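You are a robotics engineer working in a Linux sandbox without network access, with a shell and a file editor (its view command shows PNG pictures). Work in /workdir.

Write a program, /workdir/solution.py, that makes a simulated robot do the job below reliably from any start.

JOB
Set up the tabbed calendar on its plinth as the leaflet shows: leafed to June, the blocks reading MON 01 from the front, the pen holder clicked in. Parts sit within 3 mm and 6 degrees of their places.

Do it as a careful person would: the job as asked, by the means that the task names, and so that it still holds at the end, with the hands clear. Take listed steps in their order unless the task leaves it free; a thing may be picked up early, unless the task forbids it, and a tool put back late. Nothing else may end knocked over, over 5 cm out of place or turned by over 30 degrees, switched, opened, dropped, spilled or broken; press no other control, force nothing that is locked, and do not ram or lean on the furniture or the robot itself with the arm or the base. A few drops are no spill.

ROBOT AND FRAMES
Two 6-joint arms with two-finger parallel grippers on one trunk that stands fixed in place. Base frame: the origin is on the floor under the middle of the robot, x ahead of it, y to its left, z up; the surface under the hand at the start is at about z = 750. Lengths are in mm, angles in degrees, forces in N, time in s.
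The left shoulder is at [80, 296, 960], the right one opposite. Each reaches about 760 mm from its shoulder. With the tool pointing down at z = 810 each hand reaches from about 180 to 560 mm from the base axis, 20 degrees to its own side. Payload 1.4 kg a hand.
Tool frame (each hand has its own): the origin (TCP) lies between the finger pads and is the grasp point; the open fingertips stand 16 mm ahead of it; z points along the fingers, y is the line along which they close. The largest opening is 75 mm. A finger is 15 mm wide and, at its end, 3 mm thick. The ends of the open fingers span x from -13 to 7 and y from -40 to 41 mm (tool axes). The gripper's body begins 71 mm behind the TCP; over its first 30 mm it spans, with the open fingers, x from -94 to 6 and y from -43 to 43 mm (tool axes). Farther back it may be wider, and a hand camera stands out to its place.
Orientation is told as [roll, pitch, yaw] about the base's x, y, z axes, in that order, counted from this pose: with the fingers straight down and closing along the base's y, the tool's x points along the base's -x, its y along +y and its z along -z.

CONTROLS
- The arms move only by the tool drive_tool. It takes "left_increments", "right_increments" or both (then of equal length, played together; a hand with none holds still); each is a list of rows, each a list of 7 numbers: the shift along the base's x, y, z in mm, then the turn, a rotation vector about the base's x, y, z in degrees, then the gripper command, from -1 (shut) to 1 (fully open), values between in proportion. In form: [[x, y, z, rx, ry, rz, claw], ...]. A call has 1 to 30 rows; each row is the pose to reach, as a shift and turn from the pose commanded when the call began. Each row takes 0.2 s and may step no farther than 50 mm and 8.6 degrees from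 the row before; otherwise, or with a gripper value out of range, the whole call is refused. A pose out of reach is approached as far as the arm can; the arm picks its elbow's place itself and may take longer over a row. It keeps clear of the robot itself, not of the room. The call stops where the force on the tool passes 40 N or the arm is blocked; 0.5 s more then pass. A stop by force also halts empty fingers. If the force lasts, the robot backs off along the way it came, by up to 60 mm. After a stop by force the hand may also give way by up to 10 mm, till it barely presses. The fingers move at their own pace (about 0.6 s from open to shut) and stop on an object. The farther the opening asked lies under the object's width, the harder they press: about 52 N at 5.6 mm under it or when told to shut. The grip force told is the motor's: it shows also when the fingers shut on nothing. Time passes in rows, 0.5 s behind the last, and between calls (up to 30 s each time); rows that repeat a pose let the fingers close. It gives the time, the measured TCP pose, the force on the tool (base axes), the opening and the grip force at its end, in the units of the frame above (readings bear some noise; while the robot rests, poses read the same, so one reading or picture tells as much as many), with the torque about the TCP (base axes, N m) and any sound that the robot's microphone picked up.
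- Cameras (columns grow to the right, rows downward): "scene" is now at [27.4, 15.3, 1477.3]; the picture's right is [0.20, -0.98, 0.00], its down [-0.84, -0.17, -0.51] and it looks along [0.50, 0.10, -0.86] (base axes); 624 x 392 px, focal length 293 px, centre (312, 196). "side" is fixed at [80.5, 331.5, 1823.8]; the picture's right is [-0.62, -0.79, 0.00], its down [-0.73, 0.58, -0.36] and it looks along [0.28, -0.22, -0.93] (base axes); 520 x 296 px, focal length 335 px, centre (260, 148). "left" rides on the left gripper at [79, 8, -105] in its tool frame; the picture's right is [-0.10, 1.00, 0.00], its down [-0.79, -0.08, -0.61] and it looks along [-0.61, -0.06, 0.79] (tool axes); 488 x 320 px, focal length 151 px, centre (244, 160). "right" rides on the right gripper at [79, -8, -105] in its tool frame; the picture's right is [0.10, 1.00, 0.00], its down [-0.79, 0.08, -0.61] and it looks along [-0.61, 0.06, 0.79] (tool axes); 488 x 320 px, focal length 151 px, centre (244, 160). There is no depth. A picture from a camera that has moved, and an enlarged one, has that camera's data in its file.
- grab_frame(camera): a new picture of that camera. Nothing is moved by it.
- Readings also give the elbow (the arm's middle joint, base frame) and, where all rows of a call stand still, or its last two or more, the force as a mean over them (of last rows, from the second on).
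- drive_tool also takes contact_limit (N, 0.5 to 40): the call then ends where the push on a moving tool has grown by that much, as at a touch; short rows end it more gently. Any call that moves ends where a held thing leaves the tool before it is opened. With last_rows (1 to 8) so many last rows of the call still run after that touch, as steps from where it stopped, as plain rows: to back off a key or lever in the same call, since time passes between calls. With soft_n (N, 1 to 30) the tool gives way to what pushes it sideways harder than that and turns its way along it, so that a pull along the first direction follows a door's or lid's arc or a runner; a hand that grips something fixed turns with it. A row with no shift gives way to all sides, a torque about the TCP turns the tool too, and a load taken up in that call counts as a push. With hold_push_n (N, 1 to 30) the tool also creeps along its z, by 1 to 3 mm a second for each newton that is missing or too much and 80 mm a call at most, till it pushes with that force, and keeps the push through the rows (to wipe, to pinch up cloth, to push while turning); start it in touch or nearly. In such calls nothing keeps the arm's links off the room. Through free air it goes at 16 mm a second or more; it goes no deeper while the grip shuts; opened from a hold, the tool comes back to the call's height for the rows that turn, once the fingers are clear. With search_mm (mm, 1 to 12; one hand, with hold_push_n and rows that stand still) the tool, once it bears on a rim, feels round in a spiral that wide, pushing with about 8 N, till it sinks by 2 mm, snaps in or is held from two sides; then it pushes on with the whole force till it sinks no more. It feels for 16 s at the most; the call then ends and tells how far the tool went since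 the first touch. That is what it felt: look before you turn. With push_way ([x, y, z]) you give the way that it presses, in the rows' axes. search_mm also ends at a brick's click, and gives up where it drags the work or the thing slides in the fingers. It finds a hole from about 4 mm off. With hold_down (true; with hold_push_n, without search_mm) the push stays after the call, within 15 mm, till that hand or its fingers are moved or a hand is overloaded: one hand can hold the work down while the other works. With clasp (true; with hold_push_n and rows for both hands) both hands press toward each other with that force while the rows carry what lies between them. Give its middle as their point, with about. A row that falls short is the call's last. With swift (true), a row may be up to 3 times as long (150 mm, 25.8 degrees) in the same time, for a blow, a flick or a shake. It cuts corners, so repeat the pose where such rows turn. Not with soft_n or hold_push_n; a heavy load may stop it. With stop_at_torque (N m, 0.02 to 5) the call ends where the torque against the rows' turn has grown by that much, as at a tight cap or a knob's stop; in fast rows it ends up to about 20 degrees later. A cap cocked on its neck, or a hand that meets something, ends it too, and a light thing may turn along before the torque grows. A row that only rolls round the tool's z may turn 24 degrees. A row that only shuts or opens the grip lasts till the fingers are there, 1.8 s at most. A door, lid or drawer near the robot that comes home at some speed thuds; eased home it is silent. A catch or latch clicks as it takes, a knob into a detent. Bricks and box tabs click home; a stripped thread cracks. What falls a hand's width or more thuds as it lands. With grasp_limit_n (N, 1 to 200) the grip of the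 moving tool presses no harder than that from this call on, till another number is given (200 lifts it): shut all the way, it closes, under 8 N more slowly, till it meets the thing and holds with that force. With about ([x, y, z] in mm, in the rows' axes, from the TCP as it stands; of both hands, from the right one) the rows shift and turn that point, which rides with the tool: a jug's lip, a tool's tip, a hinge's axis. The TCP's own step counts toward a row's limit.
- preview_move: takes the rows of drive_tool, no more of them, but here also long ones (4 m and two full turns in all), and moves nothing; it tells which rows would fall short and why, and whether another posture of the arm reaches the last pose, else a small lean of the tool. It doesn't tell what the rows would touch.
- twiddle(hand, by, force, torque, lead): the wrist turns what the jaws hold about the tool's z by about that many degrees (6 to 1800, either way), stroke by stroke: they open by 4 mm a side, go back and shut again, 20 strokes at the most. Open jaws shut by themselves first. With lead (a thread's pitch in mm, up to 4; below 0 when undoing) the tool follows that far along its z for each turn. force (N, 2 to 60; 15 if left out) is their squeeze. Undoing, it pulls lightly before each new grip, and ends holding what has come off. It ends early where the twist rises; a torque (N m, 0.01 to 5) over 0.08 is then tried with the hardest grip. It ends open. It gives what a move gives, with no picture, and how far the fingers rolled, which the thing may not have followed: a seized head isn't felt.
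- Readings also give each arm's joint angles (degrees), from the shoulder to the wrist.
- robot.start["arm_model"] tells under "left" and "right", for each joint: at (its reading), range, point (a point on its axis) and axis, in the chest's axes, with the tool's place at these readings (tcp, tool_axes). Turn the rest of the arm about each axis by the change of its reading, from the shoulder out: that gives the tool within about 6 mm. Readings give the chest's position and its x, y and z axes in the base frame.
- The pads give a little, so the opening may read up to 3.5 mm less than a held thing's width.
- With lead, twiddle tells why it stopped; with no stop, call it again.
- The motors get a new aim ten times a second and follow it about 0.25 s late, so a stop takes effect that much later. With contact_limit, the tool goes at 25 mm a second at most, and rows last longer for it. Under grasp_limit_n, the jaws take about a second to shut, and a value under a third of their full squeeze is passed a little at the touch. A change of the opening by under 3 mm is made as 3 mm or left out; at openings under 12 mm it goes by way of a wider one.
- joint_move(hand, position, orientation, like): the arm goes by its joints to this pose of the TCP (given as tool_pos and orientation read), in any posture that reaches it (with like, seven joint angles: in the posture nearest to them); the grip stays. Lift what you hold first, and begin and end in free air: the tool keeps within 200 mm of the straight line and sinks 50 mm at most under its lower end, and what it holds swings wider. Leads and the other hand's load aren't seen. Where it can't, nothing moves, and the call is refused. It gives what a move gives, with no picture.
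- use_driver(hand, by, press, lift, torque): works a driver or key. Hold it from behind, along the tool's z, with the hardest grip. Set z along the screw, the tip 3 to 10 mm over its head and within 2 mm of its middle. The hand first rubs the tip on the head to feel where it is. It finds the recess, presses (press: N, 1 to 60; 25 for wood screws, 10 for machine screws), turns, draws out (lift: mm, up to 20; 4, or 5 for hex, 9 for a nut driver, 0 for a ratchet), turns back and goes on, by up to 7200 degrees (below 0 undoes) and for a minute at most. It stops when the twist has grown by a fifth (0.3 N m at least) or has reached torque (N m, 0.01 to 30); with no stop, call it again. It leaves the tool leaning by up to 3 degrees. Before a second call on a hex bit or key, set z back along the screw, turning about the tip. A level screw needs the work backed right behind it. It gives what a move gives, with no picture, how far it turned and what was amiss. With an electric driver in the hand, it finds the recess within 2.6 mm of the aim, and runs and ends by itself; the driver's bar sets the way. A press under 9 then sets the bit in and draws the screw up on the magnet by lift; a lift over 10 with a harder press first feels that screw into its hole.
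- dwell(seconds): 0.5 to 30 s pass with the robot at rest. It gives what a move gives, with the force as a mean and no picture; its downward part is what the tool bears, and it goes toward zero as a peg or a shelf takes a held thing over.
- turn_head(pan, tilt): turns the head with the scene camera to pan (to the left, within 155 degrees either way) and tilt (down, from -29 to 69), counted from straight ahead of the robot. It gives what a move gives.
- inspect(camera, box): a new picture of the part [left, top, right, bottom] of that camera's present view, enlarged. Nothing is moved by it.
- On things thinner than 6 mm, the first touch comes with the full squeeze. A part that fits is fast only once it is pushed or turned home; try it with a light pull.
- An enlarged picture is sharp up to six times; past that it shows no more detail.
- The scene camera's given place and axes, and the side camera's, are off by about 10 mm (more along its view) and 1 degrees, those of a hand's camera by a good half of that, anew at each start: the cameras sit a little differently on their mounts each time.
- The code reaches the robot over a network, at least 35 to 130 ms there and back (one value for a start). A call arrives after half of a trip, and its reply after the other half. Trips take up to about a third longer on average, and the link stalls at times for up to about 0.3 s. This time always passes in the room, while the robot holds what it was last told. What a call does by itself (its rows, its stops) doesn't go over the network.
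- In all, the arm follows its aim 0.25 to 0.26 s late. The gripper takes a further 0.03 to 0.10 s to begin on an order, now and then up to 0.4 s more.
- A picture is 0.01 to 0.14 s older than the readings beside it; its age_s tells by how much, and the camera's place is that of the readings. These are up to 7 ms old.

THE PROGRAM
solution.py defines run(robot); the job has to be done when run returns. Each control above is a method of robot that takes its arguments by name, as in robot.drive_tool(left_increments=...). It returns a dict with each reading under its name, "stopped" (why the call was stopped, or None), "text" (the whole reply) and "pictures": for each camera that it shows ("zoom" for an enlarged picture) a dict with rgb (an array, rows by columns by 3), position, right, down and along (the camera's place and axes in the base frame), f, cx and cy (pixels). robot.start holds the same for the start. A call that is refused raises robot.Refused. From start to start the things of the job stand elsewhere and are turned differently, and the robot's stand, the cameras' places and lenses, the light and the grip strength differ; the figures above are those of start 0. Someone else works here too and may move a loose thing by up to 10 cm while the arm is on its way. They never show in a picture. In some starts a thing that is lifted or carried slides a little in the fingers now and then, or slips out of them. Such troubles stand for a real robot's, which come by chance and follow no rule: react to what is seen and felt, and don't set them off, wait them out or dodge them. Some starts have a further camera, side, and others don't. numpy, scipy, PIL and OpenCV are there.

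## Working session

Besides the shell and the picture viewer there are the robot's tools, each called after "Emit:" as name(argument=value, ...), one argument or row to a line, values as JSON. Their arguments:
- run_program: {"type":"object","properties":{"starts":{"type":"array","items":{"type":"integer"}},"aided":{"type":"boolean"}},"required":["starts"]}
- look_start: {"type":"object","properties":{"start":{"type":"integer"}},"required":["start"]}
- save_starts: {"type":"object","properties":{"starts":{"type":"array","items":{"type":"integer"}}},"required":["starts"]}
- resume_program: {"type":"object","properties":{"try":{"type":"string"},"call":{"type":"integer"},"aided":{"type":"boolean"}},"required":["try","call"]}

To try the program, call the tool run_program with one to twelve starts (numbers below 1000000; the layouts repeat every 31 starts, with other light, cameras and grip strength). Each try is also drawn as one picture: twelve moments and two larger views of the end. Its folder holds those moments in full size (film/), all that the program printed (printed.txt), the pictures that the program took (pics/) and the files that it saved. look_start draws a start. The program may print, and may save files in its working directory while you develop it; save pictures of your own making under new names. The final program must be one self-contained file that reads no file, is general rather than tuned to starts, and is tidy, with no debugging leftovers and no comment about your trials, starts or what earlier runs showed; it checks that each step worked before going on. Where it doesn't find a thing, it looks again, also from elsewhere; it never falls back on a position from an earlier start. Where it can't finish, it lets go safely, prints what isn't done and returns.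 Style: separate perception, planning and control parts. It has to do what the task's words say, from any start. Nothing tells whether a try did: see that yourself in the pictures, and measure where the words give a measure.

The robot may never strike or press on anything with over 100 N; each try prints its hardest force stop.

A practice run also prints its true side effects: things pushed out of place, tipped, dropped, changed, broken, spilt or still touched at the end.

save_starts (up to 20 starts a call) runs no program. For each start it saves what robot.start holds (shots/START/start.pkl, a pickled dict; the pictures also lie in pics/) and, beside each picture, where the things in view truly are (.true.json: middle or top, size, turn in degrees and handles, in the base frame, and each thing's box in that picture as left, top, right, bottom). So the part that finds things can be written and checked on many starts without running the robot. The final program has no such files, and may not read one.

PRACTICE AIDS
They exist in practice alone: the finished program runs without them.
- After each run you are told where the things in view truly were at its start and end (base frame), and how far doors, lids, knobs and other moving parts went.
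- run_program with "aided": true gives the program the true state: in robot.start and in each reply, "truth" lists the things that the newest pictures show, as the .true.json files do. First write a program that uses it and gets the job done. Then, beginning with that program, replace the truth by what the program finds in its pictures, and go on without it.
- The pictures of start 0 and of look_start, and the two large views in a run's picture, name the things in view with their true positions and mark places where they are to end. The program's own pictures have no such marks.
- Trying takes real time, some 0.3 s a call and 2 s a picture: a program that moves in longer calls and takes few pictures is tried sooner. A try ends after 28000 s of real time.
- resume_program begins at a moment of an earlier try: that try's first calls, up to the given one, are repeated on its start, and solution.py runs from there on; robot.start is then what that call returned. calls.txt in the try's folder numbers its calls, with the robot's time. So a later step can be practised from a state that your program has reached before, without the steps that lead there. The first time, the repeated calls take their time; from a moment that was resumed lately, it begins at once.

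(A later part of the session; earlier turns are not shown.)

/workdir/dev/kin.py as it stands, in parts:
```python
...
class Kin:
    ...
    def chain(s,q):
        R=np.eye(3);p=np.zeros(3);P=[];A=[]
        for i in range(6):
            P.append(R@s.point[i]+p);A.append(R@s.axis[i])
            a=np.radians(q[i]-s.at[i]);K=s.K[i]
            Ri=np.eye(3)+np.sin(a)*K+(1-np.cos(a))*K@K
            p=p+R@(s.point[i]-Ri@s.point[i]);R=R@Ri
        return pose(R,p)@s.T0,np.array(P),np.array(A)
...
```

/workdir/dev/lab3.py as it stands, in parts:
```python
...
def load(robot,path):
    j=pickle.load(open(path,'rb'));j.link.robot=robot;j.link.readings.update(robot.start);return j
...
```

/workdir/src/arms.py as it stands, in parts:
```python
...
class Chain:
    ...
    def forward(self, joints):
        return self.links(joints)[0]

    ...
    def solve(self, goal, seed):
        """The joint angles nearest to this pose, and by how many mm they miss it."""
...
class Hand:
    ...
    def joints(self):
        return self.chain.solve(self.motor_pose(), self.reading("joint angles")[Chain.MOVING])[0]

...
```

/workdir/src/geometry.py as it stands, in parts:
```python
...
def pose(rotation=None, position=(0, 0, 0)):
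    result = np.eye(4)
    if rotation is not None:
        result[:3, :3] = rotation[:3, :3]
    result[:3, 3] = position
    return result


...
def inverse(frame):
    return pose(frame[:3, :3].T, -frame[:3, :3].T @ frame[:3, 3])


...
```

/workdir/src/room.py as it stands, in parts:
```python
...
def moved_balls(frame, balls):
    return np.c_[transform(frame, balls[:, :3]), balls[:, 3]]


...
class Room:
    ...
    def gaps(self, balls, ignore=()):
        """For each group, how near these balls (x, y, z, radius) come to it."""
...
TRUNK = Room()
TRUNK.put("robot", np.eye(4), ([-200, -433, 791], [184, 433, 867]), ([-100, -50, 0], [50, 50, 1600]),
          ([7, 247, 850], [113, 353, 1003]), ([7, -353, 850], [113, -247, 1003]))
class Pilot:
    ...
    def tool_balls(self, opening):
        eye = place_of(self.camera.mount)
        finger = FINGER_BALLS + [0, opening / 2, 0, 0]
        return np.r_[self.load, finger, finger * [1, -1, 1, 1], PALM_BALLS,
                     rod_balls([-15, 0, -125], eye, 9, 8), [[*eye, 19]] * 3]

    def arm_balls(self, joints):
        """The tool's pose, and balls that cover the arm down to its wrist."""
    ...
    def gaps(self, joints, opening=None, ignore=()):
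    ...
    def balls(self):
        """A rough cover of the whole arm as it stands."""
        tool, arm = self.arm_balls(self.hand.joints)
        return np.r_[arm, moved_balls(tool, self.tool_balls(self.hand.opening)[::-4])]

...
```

```bash
cd /workdir && sed -i 's/\[184, 433, 867\]/[170, 433, 855]/' src/room.py && cat > /tmp/t2.py <<'E'
from lab3 import *
j=pickle.load(open('runs/047_start12/hover_383.pkl','rb'))
def crit(a,q,op=29):
    tool,arm=a.arm_balls(q);f=a.tool_balls(op);balls=moved_balls(a.hand.chain.forward(q)@inverse(tool),np.r_[moved_balls(tool,f),arm[5:]])
    g=[TRUNK.gaps(b[None])['robot'] for b in balls];k=int(np.argmin(g));return round(g[k]),k-len(f),balls[k]
j.right.load=j.right.load[:0]
print(crit(j.right,np.array([57.8,26.7,119.6,2.5,118.,53.3])))
print(crit(j.right,j.right.hand.chain.solve(pose(ry(-34.5)@TOOL_DOWN,[301,-61,822]),j.right.hand.chain.rest)[0]))
print(crit(j.right,j.right.hand.chain.solve(pose(ry(-34.5)@TOOL_DOWN,[211,-58,823]),j.right.hand.chain.rest)[0]))
for q in ([-58.7,31.6,142.1,11.4,29.1,10.],[-70.4,39.2,130.3,39.8,32.8,-15.4]): print(crit(j.left,np.array(q),58))
import glob
for f in glob.glob('runs/04*/joints.txt'):
    out=[]
    for l in open(f):
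        v=np.array(l.split(),float);a=j.left if v[1] else j.right;aim=v[17:23]
        if a.gaps(aim,v[4])['robot']<22: out.append((int(v[0]),a.name[0],int(v[3]),*crit(a,aim,v[4])))
    print(f);[print('  ',*o) for o in out]
E
./py /tmp/t2.py
```

```text
(13, -3, array([201.5,  25.7, 837.5,  19. ]))
(-6, -3, array([179.7, -64.1, 863.5,  19. ]))
(-9, -3, array([ 89.7, -61.1, 864.5,  19. ]))
(-4, -3, array([171.5, 368.4, 870.3,  19. ]))
(-2, -3, array([128.8, 404.8, 871.6,  19. ]))
runs/047_start12/joints.txt
   136 l 1 13 -3 [178.1 417.4 885.7  19. ]
   376 r 1 15 -3 [203.7  28.9 853.1  19. ]
   377 r 1 17 -3 [205.6  27.9 852.8  19. ]
   378 r 1 18 -3 [207.1  28.2 852.3  19. ]
   379 r 1 19 -3 [208.3  29.2 852.7  19. ]
   381 r 1 14 -3 [203.   27.4 840.9  19. ]
   382 r 1 16 -3 [205.5  28.7 842.   19. ]
   383 r 1 17 -3 [205.5  30.4 845.8  19. ]
   384 r 1 11 -3 [199.9  21.2 827.3  19. ]
   385 r 0 13 -3 [201.6  26.  837.4  19. ]
   386 r 0 14 -3 [203.3  26.8 842.2  19. ]
   387 r 1 14 -3 [203.3  26.8 842.2  19. ]
   388 r 1 18 -3 [206.7  27.  841.5  19. ]
   389 r 0 15 -3 [203.9  27.4 843.   19. ]
   390 r 1 15 -3 [203.9  27.4 843.   19. ]
   391 r 0 15 -3 [203.9  27.8 843.9  19. ]
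runs/048_start14/joints.txt
runs/044_start13/joints.txt
runs/042_start13/joints.txt
runs/047_start2/joints.txt
runs/040_start0/joints.txt
runs/047_start5/joints.txt
runs/046_start13/joints.txt
runs/047_start15/joints.txt
   95 l 1 15 -3 [203.8 387.5 858.6  19. ]
   96 l 1 18 -3 [206.5 390.5 860.   19. ]
runs/040_start13/joints.txt
   57 l 1 9 -3 [180.5 337.5 881.3  19. ]
runs/043_start13/joints.txt
runs/041_start0/joints.txt
   312 l 1 21 -3 [209.7  38.7 851.8  19. ]
   313 l 1 21 -3 [209.7  38.7 851.8  19. ]
runs/041_start13/joints.txt
   57 l 1 9 -3 [180.4 335.8 881.5  19. ]
   58 l 1 12 -3 [183.5 340.1 882.5  19. ]
runs/045_start13/joints.txt
```

```bash
cd /workdir && sed -i 's/\[170, 433, 855\]/[188, 433, 855]/' src/room.py && timeout 550 ./py dev/mock.py 12 13 16 8 1 17 2>&1 | grep -a "mock\|Trouble\|Not done\|set up\|Error"
```

```text
The calendar is set up.
mock 12 clock 437.4 calls 321 cpu 24
The calendar is set up.
mock 13 clock 353.6 calls 260 cpu 17
The calendar is set up.
mock 16 clock 356.4 calls 262 cpu 18
The calendar is set up.
mock 8 clock 374.8 calls 279 cpu 17
The calendar is set up.
mock 1 clock 359.4 calls 260 cpu 20
The calendar is set up.
mock 17 clock 360.8 calls 266 cpu 19
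```

Emit:
run_program(
  starts=[2,1,3,4,6,7,8,9],
  aided=true,
)

```text
start 2: the program ran to its end; ended at 961 s after 796 calls; force stops 0; side effects: none; picture: runs/049_start2/film.png
truly, at the start (base frame, mm): calendar plinth middle [470.0, -62.0, 764.0], turned 98.0 degrees; date cube middle [318.0, -32.0, 770.0], turned -13.0 degrees; tabbed calendar middle [426.0, 247.0, 794.0], turned -90.0 degrees; weekday block middle [365.0, -364.0, 770.0], turned -82.0 degrees; date cube middle [289.0, -281.0, 770.0], turned 43.0 degrees; desk pen middle [534.0, -383.0, 827.0], turned -90.0 degrees; pen holder middle [535.0, -325.0, 807.0], turned -90.0 degrees; desk pad middle [433.0, -53.0, 752.0], turned -90.0 degrees; back board middle [415.0, 246.0, 792.0], turned to -0.0 degrees (shut 0.0, open 28.0); tabbed january leaf middle [435.0, 245.0, 798.0], turned to -0.0 degrees (shut 0.0, open 329.0); tabbed march leaf middle [435.0, 245.0, 798.0], turned to -0.0 degrees (shut 0.0, open 329.0); tabbed may leaf middle [436.0, 245.0, 797.0], turned to -0.0 degrees (shut 0.0, open 329.0); tabbed july leaf middle [436.0, 245.0, 797.0], turned to -0.0 degrees (shut 0.0, open 329.0); tabbed september leaf middle [436.0, 245.0, 796.0], turned to -0.0 degrees (shut 0.0, open 329.0); tabbed november leaf middle [437.0, 245.0, 796.0], turned to -0.0 degrees (shut 0.0, open 329.0); tabbed february leaf middle [435.0, 249.0, 798.0], turned to -0.0 degrees (shut 0.0, open 329.0)
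truly, at the end (base frame, mm): calendar plinth middle [460.0, -86.0, 764.0], turned -90.0 degrees; date cube middle [398.0, -63.0, 782.0], turned -90.0 degrees; tabbed calendar middle [473.0, -69.0, 855.0], turned -90.0 degrees; weekday block middle [398.0, -6.0, 782.0], turned -90.0 degrees; date cube middle [399.0, -105.0, 782.0], turned -90.0 degrees; desk pen middle [534.0, -383.0, 827.0], turned -87.0 degrees; pen holder middle [334.0, 107.0, 766.0], turned 10.0 degrees; memo block middle [442.0, 250.0, 773.0], turned -96.0 degrees; pen middle [440.0, -710.0, 755.0], turned -10.0 degrees; pen middle [400.0, -755.0, 755.0], turned 5.0 degrees; drilled block middle [534.0, -352.0, 772.0], turned -88.0 degrees; highlighter middle [420.0, -805.0, 759.0], turned -4.0 degrees
truly, parts that move: back board turns from 0 (shut) to 28 (open) degrees: -0 at the start, -0 to 28 on the way, 28 at the end; tabbed january leaf turns from 0 (shut) to 329 (open) degrees: -0 at the start, -0 to 330.4 on the way, 329.2 at the end; tabbed march leaf turns from 0 (shut) to 329 (open) degrees: -0 at the start, -0 to 329.8 on the way, 329.2 at the end; tabbed may leaf turns from 0 (shut) to 329 (open) degrees: -0 at the start, -0 to 329.3 on the way, 329.2 at the end; tabbed july leaf turns from 0 (shut) to 329 (open) degrees: -0 at the start, -0 to -0 on the way, -0 at the end; tabbed september leaf turns from 0 (shut) to 329 (open) degrees: -0 at the start, -0 to -0 on the way, -0 at the end; tabbed november leaf turns from 0 (shut) to 329 (open) degrees: -0 at the start, -0 to -0 on the way, -0 at the end; tabbed february leaf turns from 0 (shut) to 329 (open) degrees: -0 at the start, -0 to 330.4 on the way, 329.3 at the end
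Trouble: the weekday block is nowhere to be seen.
Trouble: the weekday block is nowhere to be seen.
Trouble: the weekday block is nowhere to be seen.
Trouble: the weekday block is not where it was.
Trouble: the weekday block is nowhere to be seen.
Trouble: the white cube is not where it was.
Trouble: the pen holder did not sink into its place.
Trouble: the pen holder did not sink into its place.
Trouble: the pen holder did not sink into its place.
Trouble: the pen holder did not sink into its place.
Trouble: the pen holder did not sink into its place.
Trouble: the pen holder did not sink into its place.
Trouble: the pen holder did not sink into its place.
Not done: seating the pen holder; seating the desk pen.

start 1: the program ran to its end; ended at 546 s after 437 calls; force stops 0; side effects: none; picture: runs/049_start1/film.png
truly, at the start (base frame, mm): calendar plinth middle [446.0, 68.0, 764.0], turned -94.0 degrees; date cube middle [398.0, -157.0, 770.0], turned -68.0 degrees; tabbed calendar middle [426.0, 386.0, 794.0], turned -90.0 degrees; weekday block middle [357.0, -223.0, 770.0], turned -82.0 degrees; date cube middle [472.0, -331.0, 770.0], turned 153.0 degrees; desk pen middle [526.0, -244.0, 827.0], turned -90.0 degrees; pen holder middle [527.0, -186.0, 807.0], turned -90.0 degrees; desk pad middle [429.0, 86.0, 752.0], turned -90.0 degrees; pen middle [440.0, -610.0, 755.0], turned -10.0 degrees; back board middle [415.0, 386.0, 792.0], turned to -0.0 degrees (shut 0.0, open 28.0); tabbed january leaf middle [435.0, 384.0, 798.0], turned to -0.0 degrees (shut 0.0, open 329.0); tabbed march leaf middle [436.0, 384.0, 798.0], turned to -0.0 degrees (shut 0.0, open 329.0); tabbed may leaf middle [436.0, 384.0, 797.0], turned to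 -0.0 degrees (shut 0.0, open 329.0); tabbed july leaf middle [436.0, 384.0, 797.0], turned to -0.0 degrees (shut 0.0, open 329.0); tabbed september leaf middle [437.0, 384.0, 796.0], turned to -0.0 degrees (shut 0.0, open 329.0); pen middle [400.0, -655.0, 755.0], turned 5.0 degrees
truly, at the end (base frame, mm): calendar plinth middle [446.0, 68.0, 764.0], turned -94.0 degrees; date cube middle [385.0, 95.0, 782.0], turned -94.0 degrees; tabbed calendar middle [459.0, 86.0, 855.0], turned -95.0 degrees; weekday block middle [389.0, 152.0, 782.0], turned -94.0 degrees; date cube middle [382.0, 54.0, 782.0], turned -94.0 degrees; desk pen middle [383.0, -61.0, 846.0], turned 25.0 degrees; pen holder middle [383.0, -63.0, 791.0], turned -79.0 degrees; memo block middle [454.0, 386.0, 773.0], turned -91.0 degrees; pen middle [400.0, -655.0, 755.0], turned 5.0 degrees; pen middle [440.0, -610.0, 755.0], turned -10.0 degrees; highlighter middle [420.0, -705.0, 759.0], turned -4.0 degrees
truly, parts that move: back board turns from 0 (shut) to 28 (open) degrees: -0 at the start, -0 to 28 on the way, 28 at the end; tabbed january leaf turns from 0 (shut) to 329 (open) degrees: -0 at the start, -0 to 329.8 on the way, 329.2 at the end; tabbed march leaf turns from 0 (shut) to 329 (open) degrees: -0 at the start, -0 to 329.6 on the way, 329.2 at the end; tabbed may leaf turns from 0 (shut) to 329 (open) degrees: -0 at the start, -0 to 329.3 on the way, 329.2 at the end; tabbed july leaf turns from 0 (shut) to 329 (open) degrees: -0 at the start, -0 to -0 on the way, -0 at the end; tabbed september leaf turns from 0 (shut) to 329 (open) degrees: -0 at the start, -0 to -0 on the way, -0 at the end; tabbed february leaf turns from 0 (shut) to 329 (open) degrees: -0 at the start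, -0 to 329.8 on the way, 329.2 at the end; tabbed april leaf turns from 0 (shut) to 329 (open) degrees: -0 at the start, -0 to 329.6 on the way, 329.2 at the end
Trouble: the pen holder did not sink into its place.
The calendar is set up.

start 3: the program ran to its end; ended at 686 s after 531 calls; force stops 0; side effects: none; picture: runs/049_start3/film.png
truly, at the start (base frame, mm): calendar plinth middle [510.0, 42.0, 764.0], turned -90.0 degrees; date cube middle [654.0, -266.0, 768.0], turned 10.0 degrees; tabbed calendar middle [480.0, 379.0, 794.0], turned -90.0 degrees; weekday block middle [396.0, -213.0, 770.0], turned -174.0 degrees; date cube middle [467.0, -317.0, 770.0], turned -122.0 degrees; desk pen middle [579.0, -251.0, 827.0], turned -90.0 degrees; pen holder middle [580.0, -193.0, 807.0], turned -90.0 degrees; desk pad middle [482.0, 79.0, 752.0], turned -90.0 degrees; back board middle [468.0, 379.0, 792.0], turned to -0.0 degrees (shut 0.0, open 28.0); pen middle [450.0, -655.0, 755.0], turned 5.0 degrees; pen middle [490.0, -610.0, 755.0], turned -10.0 degrees; tabbed january leaf middle [488.0, 377.0, 798.0], turned to -0.0 degrees (shut 0.0, open 329.0); tabbed march leaf middle [489.0, 377.0, 798.0], turned to -0.0 degrees (shut 0.0, open 329.0); tabbed may leaf middle [489.0, 377.0, 797.0], turned to -0.0 degrees (shut 0.0, open 329.0); tabbed july leaf middle [489.0, 377.0, 797.0], turned to -0.0 degrees (shut 0.0, open 329.0); tabbed september leaf middle [490.0, 377.0, 796.0], turned to -0.0 degrees (shut 0.0, open 329.0)
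truly, at the end (base frame, mm): calendar plinth middle [510.0, 41.0, 764.0], turned -90.0 degrees; date cube middle [447.0, 63.0, 782.0], turned -90.0 degrees; tabbed calendar middle [522.0, 58.0, 855.0], turned -90.0 degrees; weekday block middle [447.0, 122.0, 782.0], turned -90.0 degrees; date cube middle [447.0, 24.0, 782.0], turned -90.0 degrees; desk pen middle [578.0, -246.0, 827.0], turned -91.0 degrees; pen holder middle [382.0, 128.0, 783.0], turned -54.0 degrees; memo block middle [508.0, 379.0, 773.0], turned -91.0 degrees; pen middle [450.0, -655.0, 755.0], turned 5.0 degrees; pen middle [490.0, -610.0, 755.0], turned -10.0 degrees; highlighter middle [470.0, -705.0, 759.0], turned -4.0 degrees
truly, parts that move: back board turns from 0 (shut) to 28 (open) degrees: -0 at the start, -0 to 28 on the way, 28 at the end; tabbed january leaf turns from 0 (shut) to 329 (open) degrees: -0 at the start, -0 to 330 on the way, 329.2 at the end; tabbed march leaf turns from 0 (shut) to 329 (open) degrees: -0 at the start, -0 to 329.5 on the way, 329.2 at the end; tabbed may leaf turns from 0 (shut) to 329 (open) degrees: -0 at the start, -0 to 329.4 on the way, 329.2 at the end; tabbed july leaf turns from 0 (shut) to 329 (open) degrees: -0 at the start, -0 to -0 on the way, -0 at the end; tabbed september leaf turns from 0 (shut) to 329 (open) degrees: -0 at the start, -0 to -0 on the way, -0 at the end; tabbed february leaf turns from 0 (shut) to 329 (open) degrees: -0 at the start, -0 to 330 on the way, 329.2 at the end; tabbed april leaf turns from 0 (shut) to 329 (open) degrees: -0 at the start, -0 to 329.4 on the way, 329.4 at the end
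Trouble: the pen holder did not sink into its place.
Trouble: the pen holder did not sink into its place.
Trouble: the pen holder did not sink into its place.
Trouble: the pen holder did not sink into its place.
Trouble: the pen holder did not sink into its place.
Trouble: the pen holder did not sink into its place.
Trouble: the pen holder did not sink into its place.
Not done: seating the pen holder; seating the desk pen.

start 4: the program ran to its end; ended at 965 s after 744 calls; force stops 0; side effects: none; picture: runs/049_start4/film.png
truly, at the start (base frame, mm): calendar plinth middle [464.0, -58.0, 764.0], turned -89.0 degrees; date cube middle [351.0, -436.0, 770.0], turned -138.0 degrees; tabbed calendar middle [427.0, 279.0, 794.0], turned -89.0 degrees; weekday block middle [403.0, -339.0, 770.0], turned -92.0 degrees; date cube middle [293.0, -216.0, 770.0], turned -32.0 degrees; desk pen middle [539.0, -350.0, 827.0], turned -89.0 degrees; pen holder middle [539.0, -292.0, 807.0], turned -89.0 degrees; back board middle [415.0, 279.0, 792.0], turned to -0.0 degrees (shut 0.0, open 28.0); tabbed january leaf middle [436.0, 277.0, 798.0], turned to -0.0 degrees (shut 0.0, open 329.0); tabbed march leaf middle [436.0, 277.0, 798.0], turned to -0.0 degrees (shut 0.0, open 329.0); tabbed may leaf middle [436.0, 277.0, 797.0], turned to -0.0 degrees (shut 0.0, open 329.0); tabbed july leaf middle [437.0, 277.0, 797.0], turned to -0.0 degrees (shut 0.0, open 329.0); tabbed september leaf middle [437.0, 277.0, 796.0], turned to -0.0 degrees (shut 0.0, open 329.0); tabbed november leaf middle [437.0, 277.0, 796.0], turned to -0.0 degrees (shut 0.0, open 329.0); tabbed february leaf middle [435.0, 281.0, 798.0], turned to -0.0 degrees (shut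 0.0, open 329.0); tabbed april leaf middle [436.0, 281.0, 798.0], turned to -0.0 degrees (shut 0.0, open 329.0)
truly, at the end (base frame, mm): calendar plinth middle [459.0, -61.0, 764.0], turned -85.0 degrees; date cube middle [395.0, -43.0, 782.0], turned -85.0 degrees; tabbed calendar middle [468.0, -41.0, 855.0], turned -85.0 degrees; weekday block middle [333.0, 73.0, 770.0], turned -85.0 degrees; date cube middle [398.0, -84.0, 782.0], turned -85.0 degrees; desk pen middle [420.0, -198.0, 846.0], turned 5.0 degrees; pen holder middle [418.0, -199.0, 791.0], turned 110.0 degrees; pen middle [440.0, -660.0, 755.0], turned -10.0 degrees; pen middle [400.0, -705.0, 755.0], turned 5.0 degrees; memo block middle [456.0, 279.0, 773.0], turned -89.0 degrees; drilled block middle [537.0, -320.0, 772.0], turned -90.0 degrees; highlighter middle [420.0, -755.0, 759.0], turned -4.0 degrees
truly, parts that move: back board turns from 0 (shut) to 28 (open) degrees: -0 at the start, -0 to 28 on the way, 28 at the end; tabbed january leaf turns from 0 (shut) to 329 (open) degrees: -0 at the start, -0 to 329.8 on the way, 329.2 at the end; tabbed march leaf turns from 0 (shut) to 329 (open) degrees: -0 at the start, -0 to 329.5 on the way, 329.3 at the end; tabbed may leaf turns from 0 (shut) to 329 (open) degrees: -0 at the start, -0 to 329.3 on the way, 329.3 at the end; tabbed july leaf turns from 0 (shut) to 329 (open) degrees: -0 at the start, -0 to -0 on the way, -0 at the end; tabbed september leaf turns from 0 (shut) to 329 (open) degrees: -0 at the start, -0 to -0 on the way, -0 at the end; tabbed november leaf turns from 0 (shut) to 329 (open) degrees: -0 at the start, -0 to -0 on the way, -0 at the end; tabbed february leaf turns from 0 (shut) to 329 (open) degrees: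 -0 at the start, -0 to 329.8 on the way, 329.2 at the end
Trouble: the weekday block is not where it was.
Trouble: the weekday block is nowhere to be seen.
Trouble: the weekday block is not where it was.
Trouble: the weekday block is not where it was.
Trouble: the weekday block is not where it was.
Trouble: the weekday block is not where it was.
Trouble: the pen holder did not sink into its place.
Trouble: the plinth is not where it was.
Trouble: the plinth is not where it was.
Trouble: the plinth is not where it was.
Trouble: the plinth is not where it was.
Trouble: the plinth is not where it was.
Trouble: the plinth is not where it was.
Trouble: the plinth is not where it was.
Trouble: the plinth is not where it was.
Trouble: the plinth is not where it was.
Trouble: the plinth is not where it was.
Not done: seating the weekday block; seating the white cube; seating the red cube; seating the pen holder; seating the desk pen.

start 6: the program ran to its end; ended at 528 s after 409 calls; force stops 0; side effects: none; picture: runs/049_start6/film.png
truly, at the start (base frame, mm): calendar plinth middle [505.0, 39.0, 764.0], turned -90.0 degrees; date cube middle [455.0, -334.0, 770.0], turned 112.0 degrees; tabbed calendar middle [473.0, 377.0, 794.0], turned -90.0 degrees; weekday block middle [407.0, -233.0, 770.0], turned -82.0 degrees; date cube middle [339.0, -297.0, 770.0], turned -173.0 degrees; desk pen middle [576.0, -253.0, 827.0], turned -90.0 degrees; pen holder middle [577.0, -195.0, 807.0], turned -90.0 degrees; desk pad middle [477.0, 77.0, 752.0], turned -90.0 degrees; pen middle [450.0, -655.0, 755.0], turned 5.0 degrees; pen middle [490.0, -610.0, 755.0], turned -10.0 degrees; back board middle [462.0, 377.0, 792.0], turned to -0.0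 degrees (shut 0.0, open 28.0); tabbed january leaf middle [482.0, 375.0, 798.0], turned to -0.0 degrees (shut 0.0, open 329.0); tabbed march leaf middle [482.0, 375.0, 798.0], turned to -0.0 degrees (shut 0.0, open 329.0); tabbed may leaf middle [483.0, 375.0, 797.0], turned to -0.0 degrees (shut 0.0, open 329.0); tabbed july leaf middle [483.0, 375.0, 797.0], turned to -0.0 degrees (shut 0.0, open 329.0); tabbed september leaf middle [483.0, 375.0, 796.0], turned to -0.0 degrees (shut 0.0, open 329.0)
truly, at the end (base frame, mm): calendar plinth middle [498.0, -33.0, 781.0], turned -86.0 degrees; date cube middle [433.0, -13.0, 797.0], turned -86.0 degrees; tabbed calendar middle [510.0, -3.0, 870.0], turned -86.0 degrees; weekday block middle [430.0, 43.0, 790.0], turned -86.0 degrees; date cube middle [437.0, -53.0, 801.0], turned -86.0 degrees; desk pen middle [576.0, -255.0, 827.0], turned -88.0 degrees; pen holder middle [382.0, 181.0, 783.0], turned -51.0 degrees; memo block middle [503.0, 377.0, 773.0], turned -90.0 degrees; pen middle [450.0, -655.0, 755.0], turned 5.0 degrees; pen middle [490.0, -610.0, 755.0], turned -10.0 degrees; highlighter middle [470.0, -705.0, 759.0], turned -4.0 degrees
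truly, parts that move: back board turns from 0 (shut) to 28 (open) degrees: -0 at the start, -0 to 28 on the way, 25.8 at the end; tabbed january leaf turns from 0 (shut) to 329 (open) degrees: -0 at the start, -0 to 331.2 on the way, 331.2 at the end; tabbed march leaf turns from 0 (shut) to 329 (open) degrees: -0 at the start, -0 to 331.2 on the way, 331.2 at the end; tabbed may leaf turns from 0 (shut) to 329 (open) degrees: -0 at the start, -0 to 331.2 on the way, 331.2 at the end; tabbed july leaf turns from 0 (shut) to 329 (open) degrees: -0 at the start, -0 to -0 on the way, -0 at the end; tabbed september leaf turns from 0 (shut) to 329 (open) degrees: -0 at the start, -0 to -0 on the way, -0 at the end; tabbed february leaf turns from 0 (shut) to 329 (open) degrees: -0 at the start, -0 to 331.2 on the way, 331.2 at the end; tabbed april leaf turns from 0 (shut) to 329 (open) degrees: -0 at the start, -0 to 331.2 on the way, 331.2 at the end
Trouble: the pen holder did not sink into its place.
Trouble: the pen holder did not sink into its place.
Trouble: the pen holder did not sink into its place.
Trouble: there is no way for the pen holder.
Trouble: there is no way for the pen holder.
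Trouble: the plinth is not where it was.
Trouble: the plinth is not where it was.
Not done: seating the pen holder; seating the desk pen.

start 7: the program ran to its end; ended at 608 s after 487 calls; force stops 0; side effects: none; picture: runs/049_start7/film.png
truly, at the start (base frame, mm): calendar plinth middle [459.0, 45.0, 764.0], turned -90.0 degrees; date cube middle [275.0, 0.0, 770.0], turned 40.0 degrees; tabbed calendar middle [428.0, 382.0, 794.0], turned -90.0 degrees; weekday block middle [354.0, -212.0, 770.0], turned 173.0 degrees; date cube middle [295.0, -82.0, 770.0], turned 81.0 degrees; desk pen middle [529.0, -248.0, 827.0], turned -90.0 degrees; pen holder middle [530.0, -190.0, 807.0], turned -90.0 degrees; pen middle [440.0, -560.0, 755.0], turned -10.0 degrees; pen middle [400.0, -605.0, 755.0], turned 5.0 degrees; desk pad middle [431.0, 82.0, 752.0], turned -90.0 degrees; highlighter middle [420.0, -655.0, 759.0], turned -4.0 degrees; back board middle [417.0, 382.0, 792.0], turned to -0.0 degrees (shut 0.0, open 28.0); tabbed january leaf middle [437.0, 380.0, 798.0], turned to -0.0 degrees (shut 0.0, open 329.0); tabbed march leaf middle [437.0, 380.0, 798.0], turned to -0.0 degrees (shut 0.0, open 329.0); tabbed may leaf middle [437.0, 380.0, 797.0], turned to -0.0 degrees (shut 0.0, open 329.0); tabbed july leaf middle [438.0, 380.0, 797.0], turned to -0.0 degrees (shut 0.0, open 329.0)
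truly, at the end (base frame, mm): calendar plinth middle [458.0, 44.0, 764.0], turned -90.0 degrees; date cube middle [396.0, 65.0, 782.0], turned -90.0 degrees; tabbed calendar middle [470.0, 62.0, 855.0], turned -90.0 degrees; weekday block middle [395.0, 124.0, 782.0], turned -90.0 degrees; date cube middle [395.0, 25.0, 782.0], turned -90.0 degrees; desk pen middle [528.0, -250.0, 827.0], turned -87.0 degrees; pen holder middle [329.0, 183.0, 783.0], turned -87.0 degrees; memo block middle [455.0, 381.0, 773.0], turned -92.0 degrees; pen middle [400.0, -605.0, 755.0], turned 5.0 degrees; pen middle [440.0, -560.0, 755.0], turned -10.0 degrees; highlighter middle [420.0, -655.0, 759.0], turned -4.0 degrees; pad of post slips middle [370.0, -800.0, 754.0], turned -86.0 degrees
truly, parts that move: back board turns from 0 (shut) to 28 (open) degrees: -0 at the start, -0 to 28 on the way, 27.9 at the end; tabbed january leaf turns from 0 (shut) to 329 (open) degrees: -0 at the start, -0 to 329.9 on the way, 329.3 at the end; tabbed march leaf turns from 0 (shut) to 329 (open) degrees: -0 at the start, -0 to 329.4 on the way, 329.3 at the end; tabbed may leaf turns from 0 (shut) to 329 (open) degrees: -0 at the start, -0 to 329.4 on the way, 329.3 at the end; tabbed july leaf turns from 0 (shut) to 329 (open) degrees: -0 at the start, -0 to -0 on the way, -0 at the end; tabbed february leaf turns from 0 (shut) to 329 (open) degrees: -0 at the start, -0 to 329.9 on the way, 329.3 at the end; tabbed april leaf turns from 0 (shut) to 329 (open) degrees: -0 at the start, -0 to 329.4 on the way, 329.4 at the end; tabbed june leaf turns from 0 (shut) to 329 (open) degrees: -0 at the start, -0 to -0 on the way, -0 at the end
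Trouble: the weekday block slipped from the fingers.
Trouble: the pen holder did not sink into its place.
Trouble: the pen holder did not sink into its place.
Trouble: the pen holder did not sink into its place.
Trouble: the pen holder did not sink into its place.
Trouble: the pen holder did not sink into its place.
Trouble: the pen holder did not sink into its place.
Trouble: the pen holder did not sink into its place.
Not done: seating the pen holder; seating the desk pen.

start 8: the program ran to its end; ended at 549 s after 435 calls; force stops 0; side effects: none; picture: runs/049_start8/film.png
truly, at the start (base frame, mm): calendar plinth middle [455.0, -82.0, 764.0], turned -90.0 degrees; date cube middle [443.0, -450.0, 770.0], turned 46.0 degrees; tabbed calendar middle [423.0, 256.0, 794.0], turned -90.0 degrees; weekday block middle [356.0, -354.0, 770.0], turned -82.0 degrees; date cube middle [296.0, -284.0, 770.0], turned -98.0 degrees; desk pen middle [525.0, -375.0, 827.0], turned -90.0 degrees; pen holder middle [526.0, -317.0, 807.0], turned -90.0 degrees; back board middle [412.0, 256.0, 792.0], turned to -0.0 degrees (shut 0.0, open 28.0); tabbed january leaf middle [432.0, 254.0, 798.0], turned to -0.0 degrees (shut 0.0, open 329.0); tabbed march leaf middle [432.0, 254.0, 798.0], turned to -0.0 degrees (shut 0.0, open 329.0); tabbed may leaf middle [433.0, 254.0, 797.0], turned to -0.0 degrees (shut 0.0, open 329.0); tabbed july leaf middle [433.0, 254.0, 797.0], turned to -0.0 degrees (shut 0.0, open 329.0); tabbed september leaf middle [433.0, 254.0, 796.0], turned to -0.0 degrees (shut 0.0, open 329.0); desk pad middle [427.0, -44.0, 752.0], turned -90.0 degrees; tabbed november leaf middle [434.0, 254.0, 796.0], turned to -0.0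 degrees (shut 0.0, open 329.0); tabbed february leaf middle [432.0, 257.0, 798.0], turned to -0.0 degrees (shut 0.0, open 329.0)
truly, at the end (base frame, mm): calendar plinth middle [454.0, -82.0, 764.0], turned -90.0 degrees; date cube middle [392.0, -59.0, 782.0], turned -90.0 degrees; tabbed calendar middle [466.0, -64.0, 855.0], turned -91.0 degrees; weekday block middle [392.0, -2.0, 782.0], turned -90.0 degrees; date cube middle [392.0, -100.0, 782.0], turned -90.0 degrees; desk pen middle [399.0, -217.0, 846.0], turned -73.0 degrees; pen holder middle [401.0, -216.0, 791.0], turned 105.0 degrees; memo block middle [434.0, 258.0, 773.0], turned -96.0 degrees; pen middle [440.0, -710.0, 755.0], turned -10.0 degrees; drilled block middle [522.0, -344.0, 772.0], turned -89.0 degrees; pen middle [400.0, -755.0, 755.0], turned 5.0 degrees; highlighter middle [420.0, -805.0, 759.0], turned -4.0 degrees
truly, parts that move: back board turns from 0 (shut) to 28 (open) degrees: -0 at the start, -0 to 28 on the way, 28 at the end; tabbed january leaf turns from 0 (shut) to 329 (open) degrees: -0 at the start, -0 to 329.6 on the way, 329.2 at the end; tabbed march leaf turns from 0 (shut) to 329 (open) degrees: -0 at the start, -0 to 329.4 on the way, 329.2 at the end; tabbed may leaf turns from 0 (shut) to 329 (open) degrees: -0 at the start, -0 to 329.2 on the way, 329.2 at the end; tabbed july leaf turns from 0 (shut) to 329 (open) degrees: -0 at the start, -0 to -0 on the way, -0 at the end; tabbed september leaf turns from 0 (shut) to 329 (open) degrees: -0 at the start, -0 to -0 on the way, -0 at the end; tabbed november leaf turns from 0 (shut) to 329 (open) degrees: -0 at the start, -0 to -0 on the way, -0 at the end; tabbed february leaf turns from 0 (shut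) to 329 (open) degrees: -0 at the start, -0 to 329.6 on the way, 329.2 at the end
The calendar is set up.

start 9: the program ran to its end; ended at 652 s after 517 calls; force stops 0; side effects: none; picture: runs/049_start9/film.png
truly, at the start (base frame, mm): calendar plinth middle [459.0, 31.0, 764.0], turned -90.0 degrees; date cube middle [318.0, -33.0, 770.0], turned 39.0 degrees; tabbed calendar middle [425.0, 369.0, 794.0], turned -90.0 degrees; weekday block middle [349.0, -227.0, 770.0], turned -41.0 degrees; date cube middle [426.0, -369.0, 769.0], turned 150.0 degrees; desk pen middle [533.0, -261.0, 827.0], turned -90.0 degrees; pen holder middle [533.0, -203.0, 807.0], turned -90.0 degrees; desk pad middle [431.0, 69.0, 752.0], turned -90.0 degrees; back board middle [413.0, 369.0, 792.0], turned to -0.0 degrees (shut 0.0, open 28.0); tabbed january leaf middle [434.0, 367.0, 798.0], turned to -0.0 degrees (shut 0.0, open 329.0); tabbed march leaf middle [434.0, 367.0, 798.0], turned to -0.0 degrees (shut 0.0, open 329.0); tabbed may leaf middle [434.0, 367.0, 797.0], turned to -0.0 degrees (shut 0.0, open 329.0); tabbed july leaf middle [434.0, 367.0, 797.0], turned to -0.0 degrees (shut 0.0, open 329.0); tabbed september leaf middle [435.0, 367.0, 796.0], turned to -0.0 degrees (shut 0.0, open 329.0); tabbed november leaf middle [435.0, 367.0, 796.0], turned to -0.0 degrees (shut 0.0, open 329.0); tabbed february leaf middle [433.0, 371.0, 798.0], turned to -0.0 degrees (shut 0.0, open 329.0)
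truly, at the end (base frame, mm): calendar plinth middle [451.0, -10.0, 764.0], turned -89.0 degrees; date cube middle [388.0, 11.0, 782.0], turned -89.0 degrees; tabbed calendar middle [463.0, 6.0, 855.0], turned -89.0 degrees; weekday block middle [387.0, 69.0, 782.0], turned -89.0 degrees; date cube middle [388.0, -30.0, 782.0], turned -89.0 degrees; desk pen middle [542.0, -260.0, 827.0], turned -87.0 degrees; pen holder middle [382.0, -418.0, 761.0], turned -33.0 degrees; memo block middle [456.0, 370.0, 773.0], turned -90.0 degrees; pen middle [400.0, -655.0, 755.0], turned 5.0 degrees; pen middle [440.0, -610.0, 755.0], turned -10.0 degrees; highlighter middle [420.0, -705.0, 759.0], turned -4.0 degrees
truly, parts that move: back board turns from 0 (shut) to 28 (open) degrees: -0 at the start, -0 to 28 on the way, 27.9 at the end; tabbed january leaf turns from 0 (shut) to 329 (open) degrees: -0 at the start, -0 to 329.9 on the way, 329.3 at the end; tabbed march leaf turns from 0 (shut) to 329 (open) degrees: -0 at the start, -0 to 329.5 on the way, 329.3 at the end; tabbed may leaf turns from 0 (shut) to 329 (open) degrees: -0 at the start, -0 to 329.3 on the way, 329.3 at the end; tabbed july leaf turns from 0 (shut) to 329 (open) degrees: -0 at the start, -0 to -0 on the way, -0 at the end; tabbed september leaf turns from 0 (shut) to 329 (open) degrees: -0 at the start, -0 to -0 on the way, -0 at the end; tabbed november leaf turns from 0 (shut) to 329 (open) degrees: -0 at the start, -0 to -0 on the way, -0 at the end; tabbed february leaf turns from 0 (shut) to 329 (open) degrees: -0 at the start, -0 to 329.9 on the way, 329.3 at the end
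Trouble: the left hand can't see the calendar over the plinth.
Trouble: the white cube did not sink into its place.
Trouble: the pen holder did not sink into its place.
Trouble: the pen holder did not sink into its place.
Trouble: the pen holder did not sink into its place.
Trouble: the pen holder did not sink into its place.
Trouble: the pen holder did not sink into its place.
Trouble: the pen holder did not sink into its place.
Trouble: there is no way for the pen holder.
Trouble: the pen holder is nowhere to be seen.
Not done: seating the pen holder; seating the desk pen.
```

```bash
cd /workdir
for s in 3 7 2; do echo == $s; grep -h "hover holder" runs/049_start$s/log.txt | sed -E 's/ +/ /g; s/\[ /[/g' | cut -c9-150 | head -4; c=$(grep -h "hover holder" runs/049_start$s/log.txt | head -1 | awk '{print $NF}'); ./tr 049_start$s $((c+1)) $((c+6)) | cut -c1-140; done
```

```text
== 3
 holder right true-believed [-0.9 0.1 -5.2] tilt 17 15 toolz [-0. 0.7 -0.8] grip [-5.6 1.7 -0. -0.2 -1.3 0.1] call 378
 holder right true-believed [-1.3 0.7 -7. ] tilt 17 15 toolz [0.4 0.6 -0.7] grip [-7.7 2.3 -0.3 -1. -7.1 0.2] call 399
 holder right true-believed [-2. -1.6 -9.9] tilt 23 15 toolz [0.2 0.8 -0.5] grip [-7.7 2.4 -0.4 -1. -7.1 0.2] call 425
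 holder right true-believed [-2. 2.4 -5.5] tilt 17 15 toolz [0. 0.7 -0.7] grip [-7.5 2.1 -0.6 -1.1 -7.2 0.2] call 448
379 491.8 r 4 press/press [454.1, -88.9, 813.1] [23.6, -40.8, -29.7] w 17.7 60.4 F [-2.8, -2.1, 8.3] 
 pressed [-0. -0. -1.5] off goal [0.2 0.9 7.1 0.3 -0.7 0.1] true [-2.1 1.4 38. ] (33.0, 17)
380 493.4 r 5 press/press [455.0, -95.2, 812.1] [24.8, -40.8, -30.5] w 17.7 59.9 F [0.0, 3.5, 7.1] 
 pressed [-0.7 -2.9 -1.5] off goal [4. 6.4 6.7 1.1 -1.1 0.1] true [1.9 2.4 37. ] (34.0, 18)
381 494.9 r 4 press/press [457.3, -84.3, 813.0] [4.6, -43.1, -17.8] w 17.7 60.1 F [-3.6, -1.7, 5.6] 
 pressed [-0.4 -1.5 -3. ] off goal [4. 6.3 9. 0.9 -0.7 0.4] true [-5.1 3.4 38. ] (32.0, 4)
382 496.1 r 3 press/press [455.3, -80.6, 811.5] [4.2, -43.0, -17.3] w 17.7 60.1 F [-6.8, -3.8, 17.9] 
 pressed [-0. -0. -7.] off goal [-2.1 2.9 12.9 0.6 -0.5 0.6] true [-5.1 3.4 38. ] (32.0, 4)
383 497.1 r 2 confirm_sunk/relax [456.9, -81.2, 814.6] [4.1, -43.8, -17.6] w 17.7 59.9 F [0.9, 0.4, 2.8] 
384 498.6 r 4 confirm_sunk/glide [452.7, -84.4, 855.7] [3.1, -43.3, -16.8] w 17.7 60.5 F [-0.5, -1.6, -3.3] 
== 7
 holder right true-believed [4.5 4.1 -1.7] tilt 17 15 toolz [0. 0.7 -0.7] grip [-1.4 0.2 1.7 -0. -0.1 0. ] call 339
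 holder right true-believed [7. 5.9 -2.4] tilt 13 15 toolz [0.4 0.6 -0.7] grip [-1.4 0.2 1.7 -0. -0.3 0. ] call 360
 holder right true-believed [7.5 7.1 -2.4] tilt 17 15 toolz [0. 0.7 -0.7] grip [-1.3 0.3 1.6 -0. -0.4 0. ] call 382
 holder right true-believed [-1.3 -3.4 1.6] tilt 15 15 toolz [0.4 0.6 -0.7] grip [-1.1 0.3 1.3 -0. -0.6 -0. ] call 403
340 431.7 r 4 press/press [413.9, -107.3, 788.3] [18.1, -42.1, -26.6] w 17.7 58.1 F [-5.2, -1.4, 11.2] 
 pressed [-0. -0. -1.5] off goal [-1.3 -0.7 4.5 -0.3 0.1 0.5] true [4.9 3.4 38. ] (18.0, 16)
341 433.3 r 5 press/press [414.3, -110.5, 787.6] [20.4, -42.4, -28.1] w 17.7 57.6 F [-2.4, 4.3, 7.5] 
 pressed [-0.7 -2.9 -1.5] off goal [1.6 7.3 5.1 1. -1. 0.6] true [5.9 2.4 37. ] (18.0, 18)
342 434.6 r 4 press/press [416.1, -103.6, 792.5] [-1.1, -44.2, -12.9] w 17.7 57.7 F [-3.9, -0.9, 8.0] 
 pressed [-0.3 -1.5 -3. ] off goal [1.3 6.2 6.1 0.6 -0.3 0.8] true [-1.1 4.4 38. ] (16.0, 4)
343 435.8 r 3 press/press [414.7, -102.2, 792.2] [-2.7, -44.8, -11.9] w 17.7 57.7 F [-4.5, -2.7, 16.0] 
 pressed [-0. -0. -7.] off goal [-1.8 0.9 11. -0.5 -0.5 0.6] true [-2.1 4.4 38. ] (16.0, 4)
344 436.8 r 2 confirm_sunk/relax [415.7, -101.4, 793.0] [-2.5, -45.2, -12.2] w 17.7 57.8 F [-1.0, 0.8, 0.6] 
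345 438.2 r 4 confirm_sunk/glide [415.1, -101.7, 837.0] [-2.9, -44.9, -11.9] w 17.7 57.9 F [-0.6, -0.2, -2.6] 
== 2
 holder right true-believed [0.8 2.9 -3.1] tilt 17 15 toolz [-0. 0.7 -0.7] grip [2. -0.1 -2.1 0.1 -4.3 -0. ] call 655
 holder right true-believed [6.7 9.8 -7.8] tilt 14 15 toolz [0.4 0.6 -0.7] grip [5.4 0.1 -3.9 0. -7.4 -0. ] call 676
 holder right true-believed [7.4 10.2 -6.1] tilt 17 15 toolz [0.2 0.8 -0.5] grip [5.2 0.2 -3.9 -0. -7.3 0. ] call 696
 holder right true-believed [-0.9 2.7 -2.5] tilt 15 15 toolz [0. 0.7 -0.7] grip [5.2 0.2 -3.9 -0. -7.3 0. ] call 714
656 801.7 r 4 press/press [408.5, -224.9, 797.3] [14.1, -41.2, -20.8] w 17.8 60.0 F [-8.9, -2.6, 14.2] 
 pressed [-0. -0. -1.5] off goal [-2.6 0.5 5.8 0.1 -0.2 0.3] true [1.9 0.4 37. ] (32.0, 18)
657 803.3 r 5 press/press [407.2, -231.3, 795.7] [16.0, -40.8, -21.7] w 17.8 59.9 F [-3.0, 2.9, 9.0] 
 pressed [-0.7 -2.9 -1.5] off goal [-1.2 5.4 5.2 1.5 -0.4 0.7] true [5.9 0.4 37. ] (33.0, 19)
658 804.6 r 4 press/press [411.2, -224.0, 801.6] [-5.1, -41.6, -7.3] w 17.8 59.6 F [-9.0, -0.3, 13.9] 
 pressed [-0.3 -1.5 -3. ] off goal [0.8 4.8 7.5 0.9 -0.4 0.9] true [-0.1 4.4 38. ] (32.0, 6)
659 805.8 r 3 press/press [412.8, -221.6, 801.1] [-6.5, -42.8, -6.7] w 17.6 59.8 F [-7.1, -2.7, 19.6] 
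 pressed [-0. -0. -7.] off goal [1.3 1.9 12.3 -0.2 -1.4 0.5] true [-1.1 6.4 38. ] (37.0, 3)
660 806.8 r 2 confirm_sunk/relax [414.7, -222.6, 802.0] [-6.7, -43.4, -6.8] w 17.4 59.9 F [3.1, 0.4, -2.0] 
661 808.1 r 4 confirm_sunk/glide [412.2, -222.6, 846.4] [-6.9, -43.2, -6.5] w 17.4 60.3 F [-0.6, -0.2, -2.8] 
```

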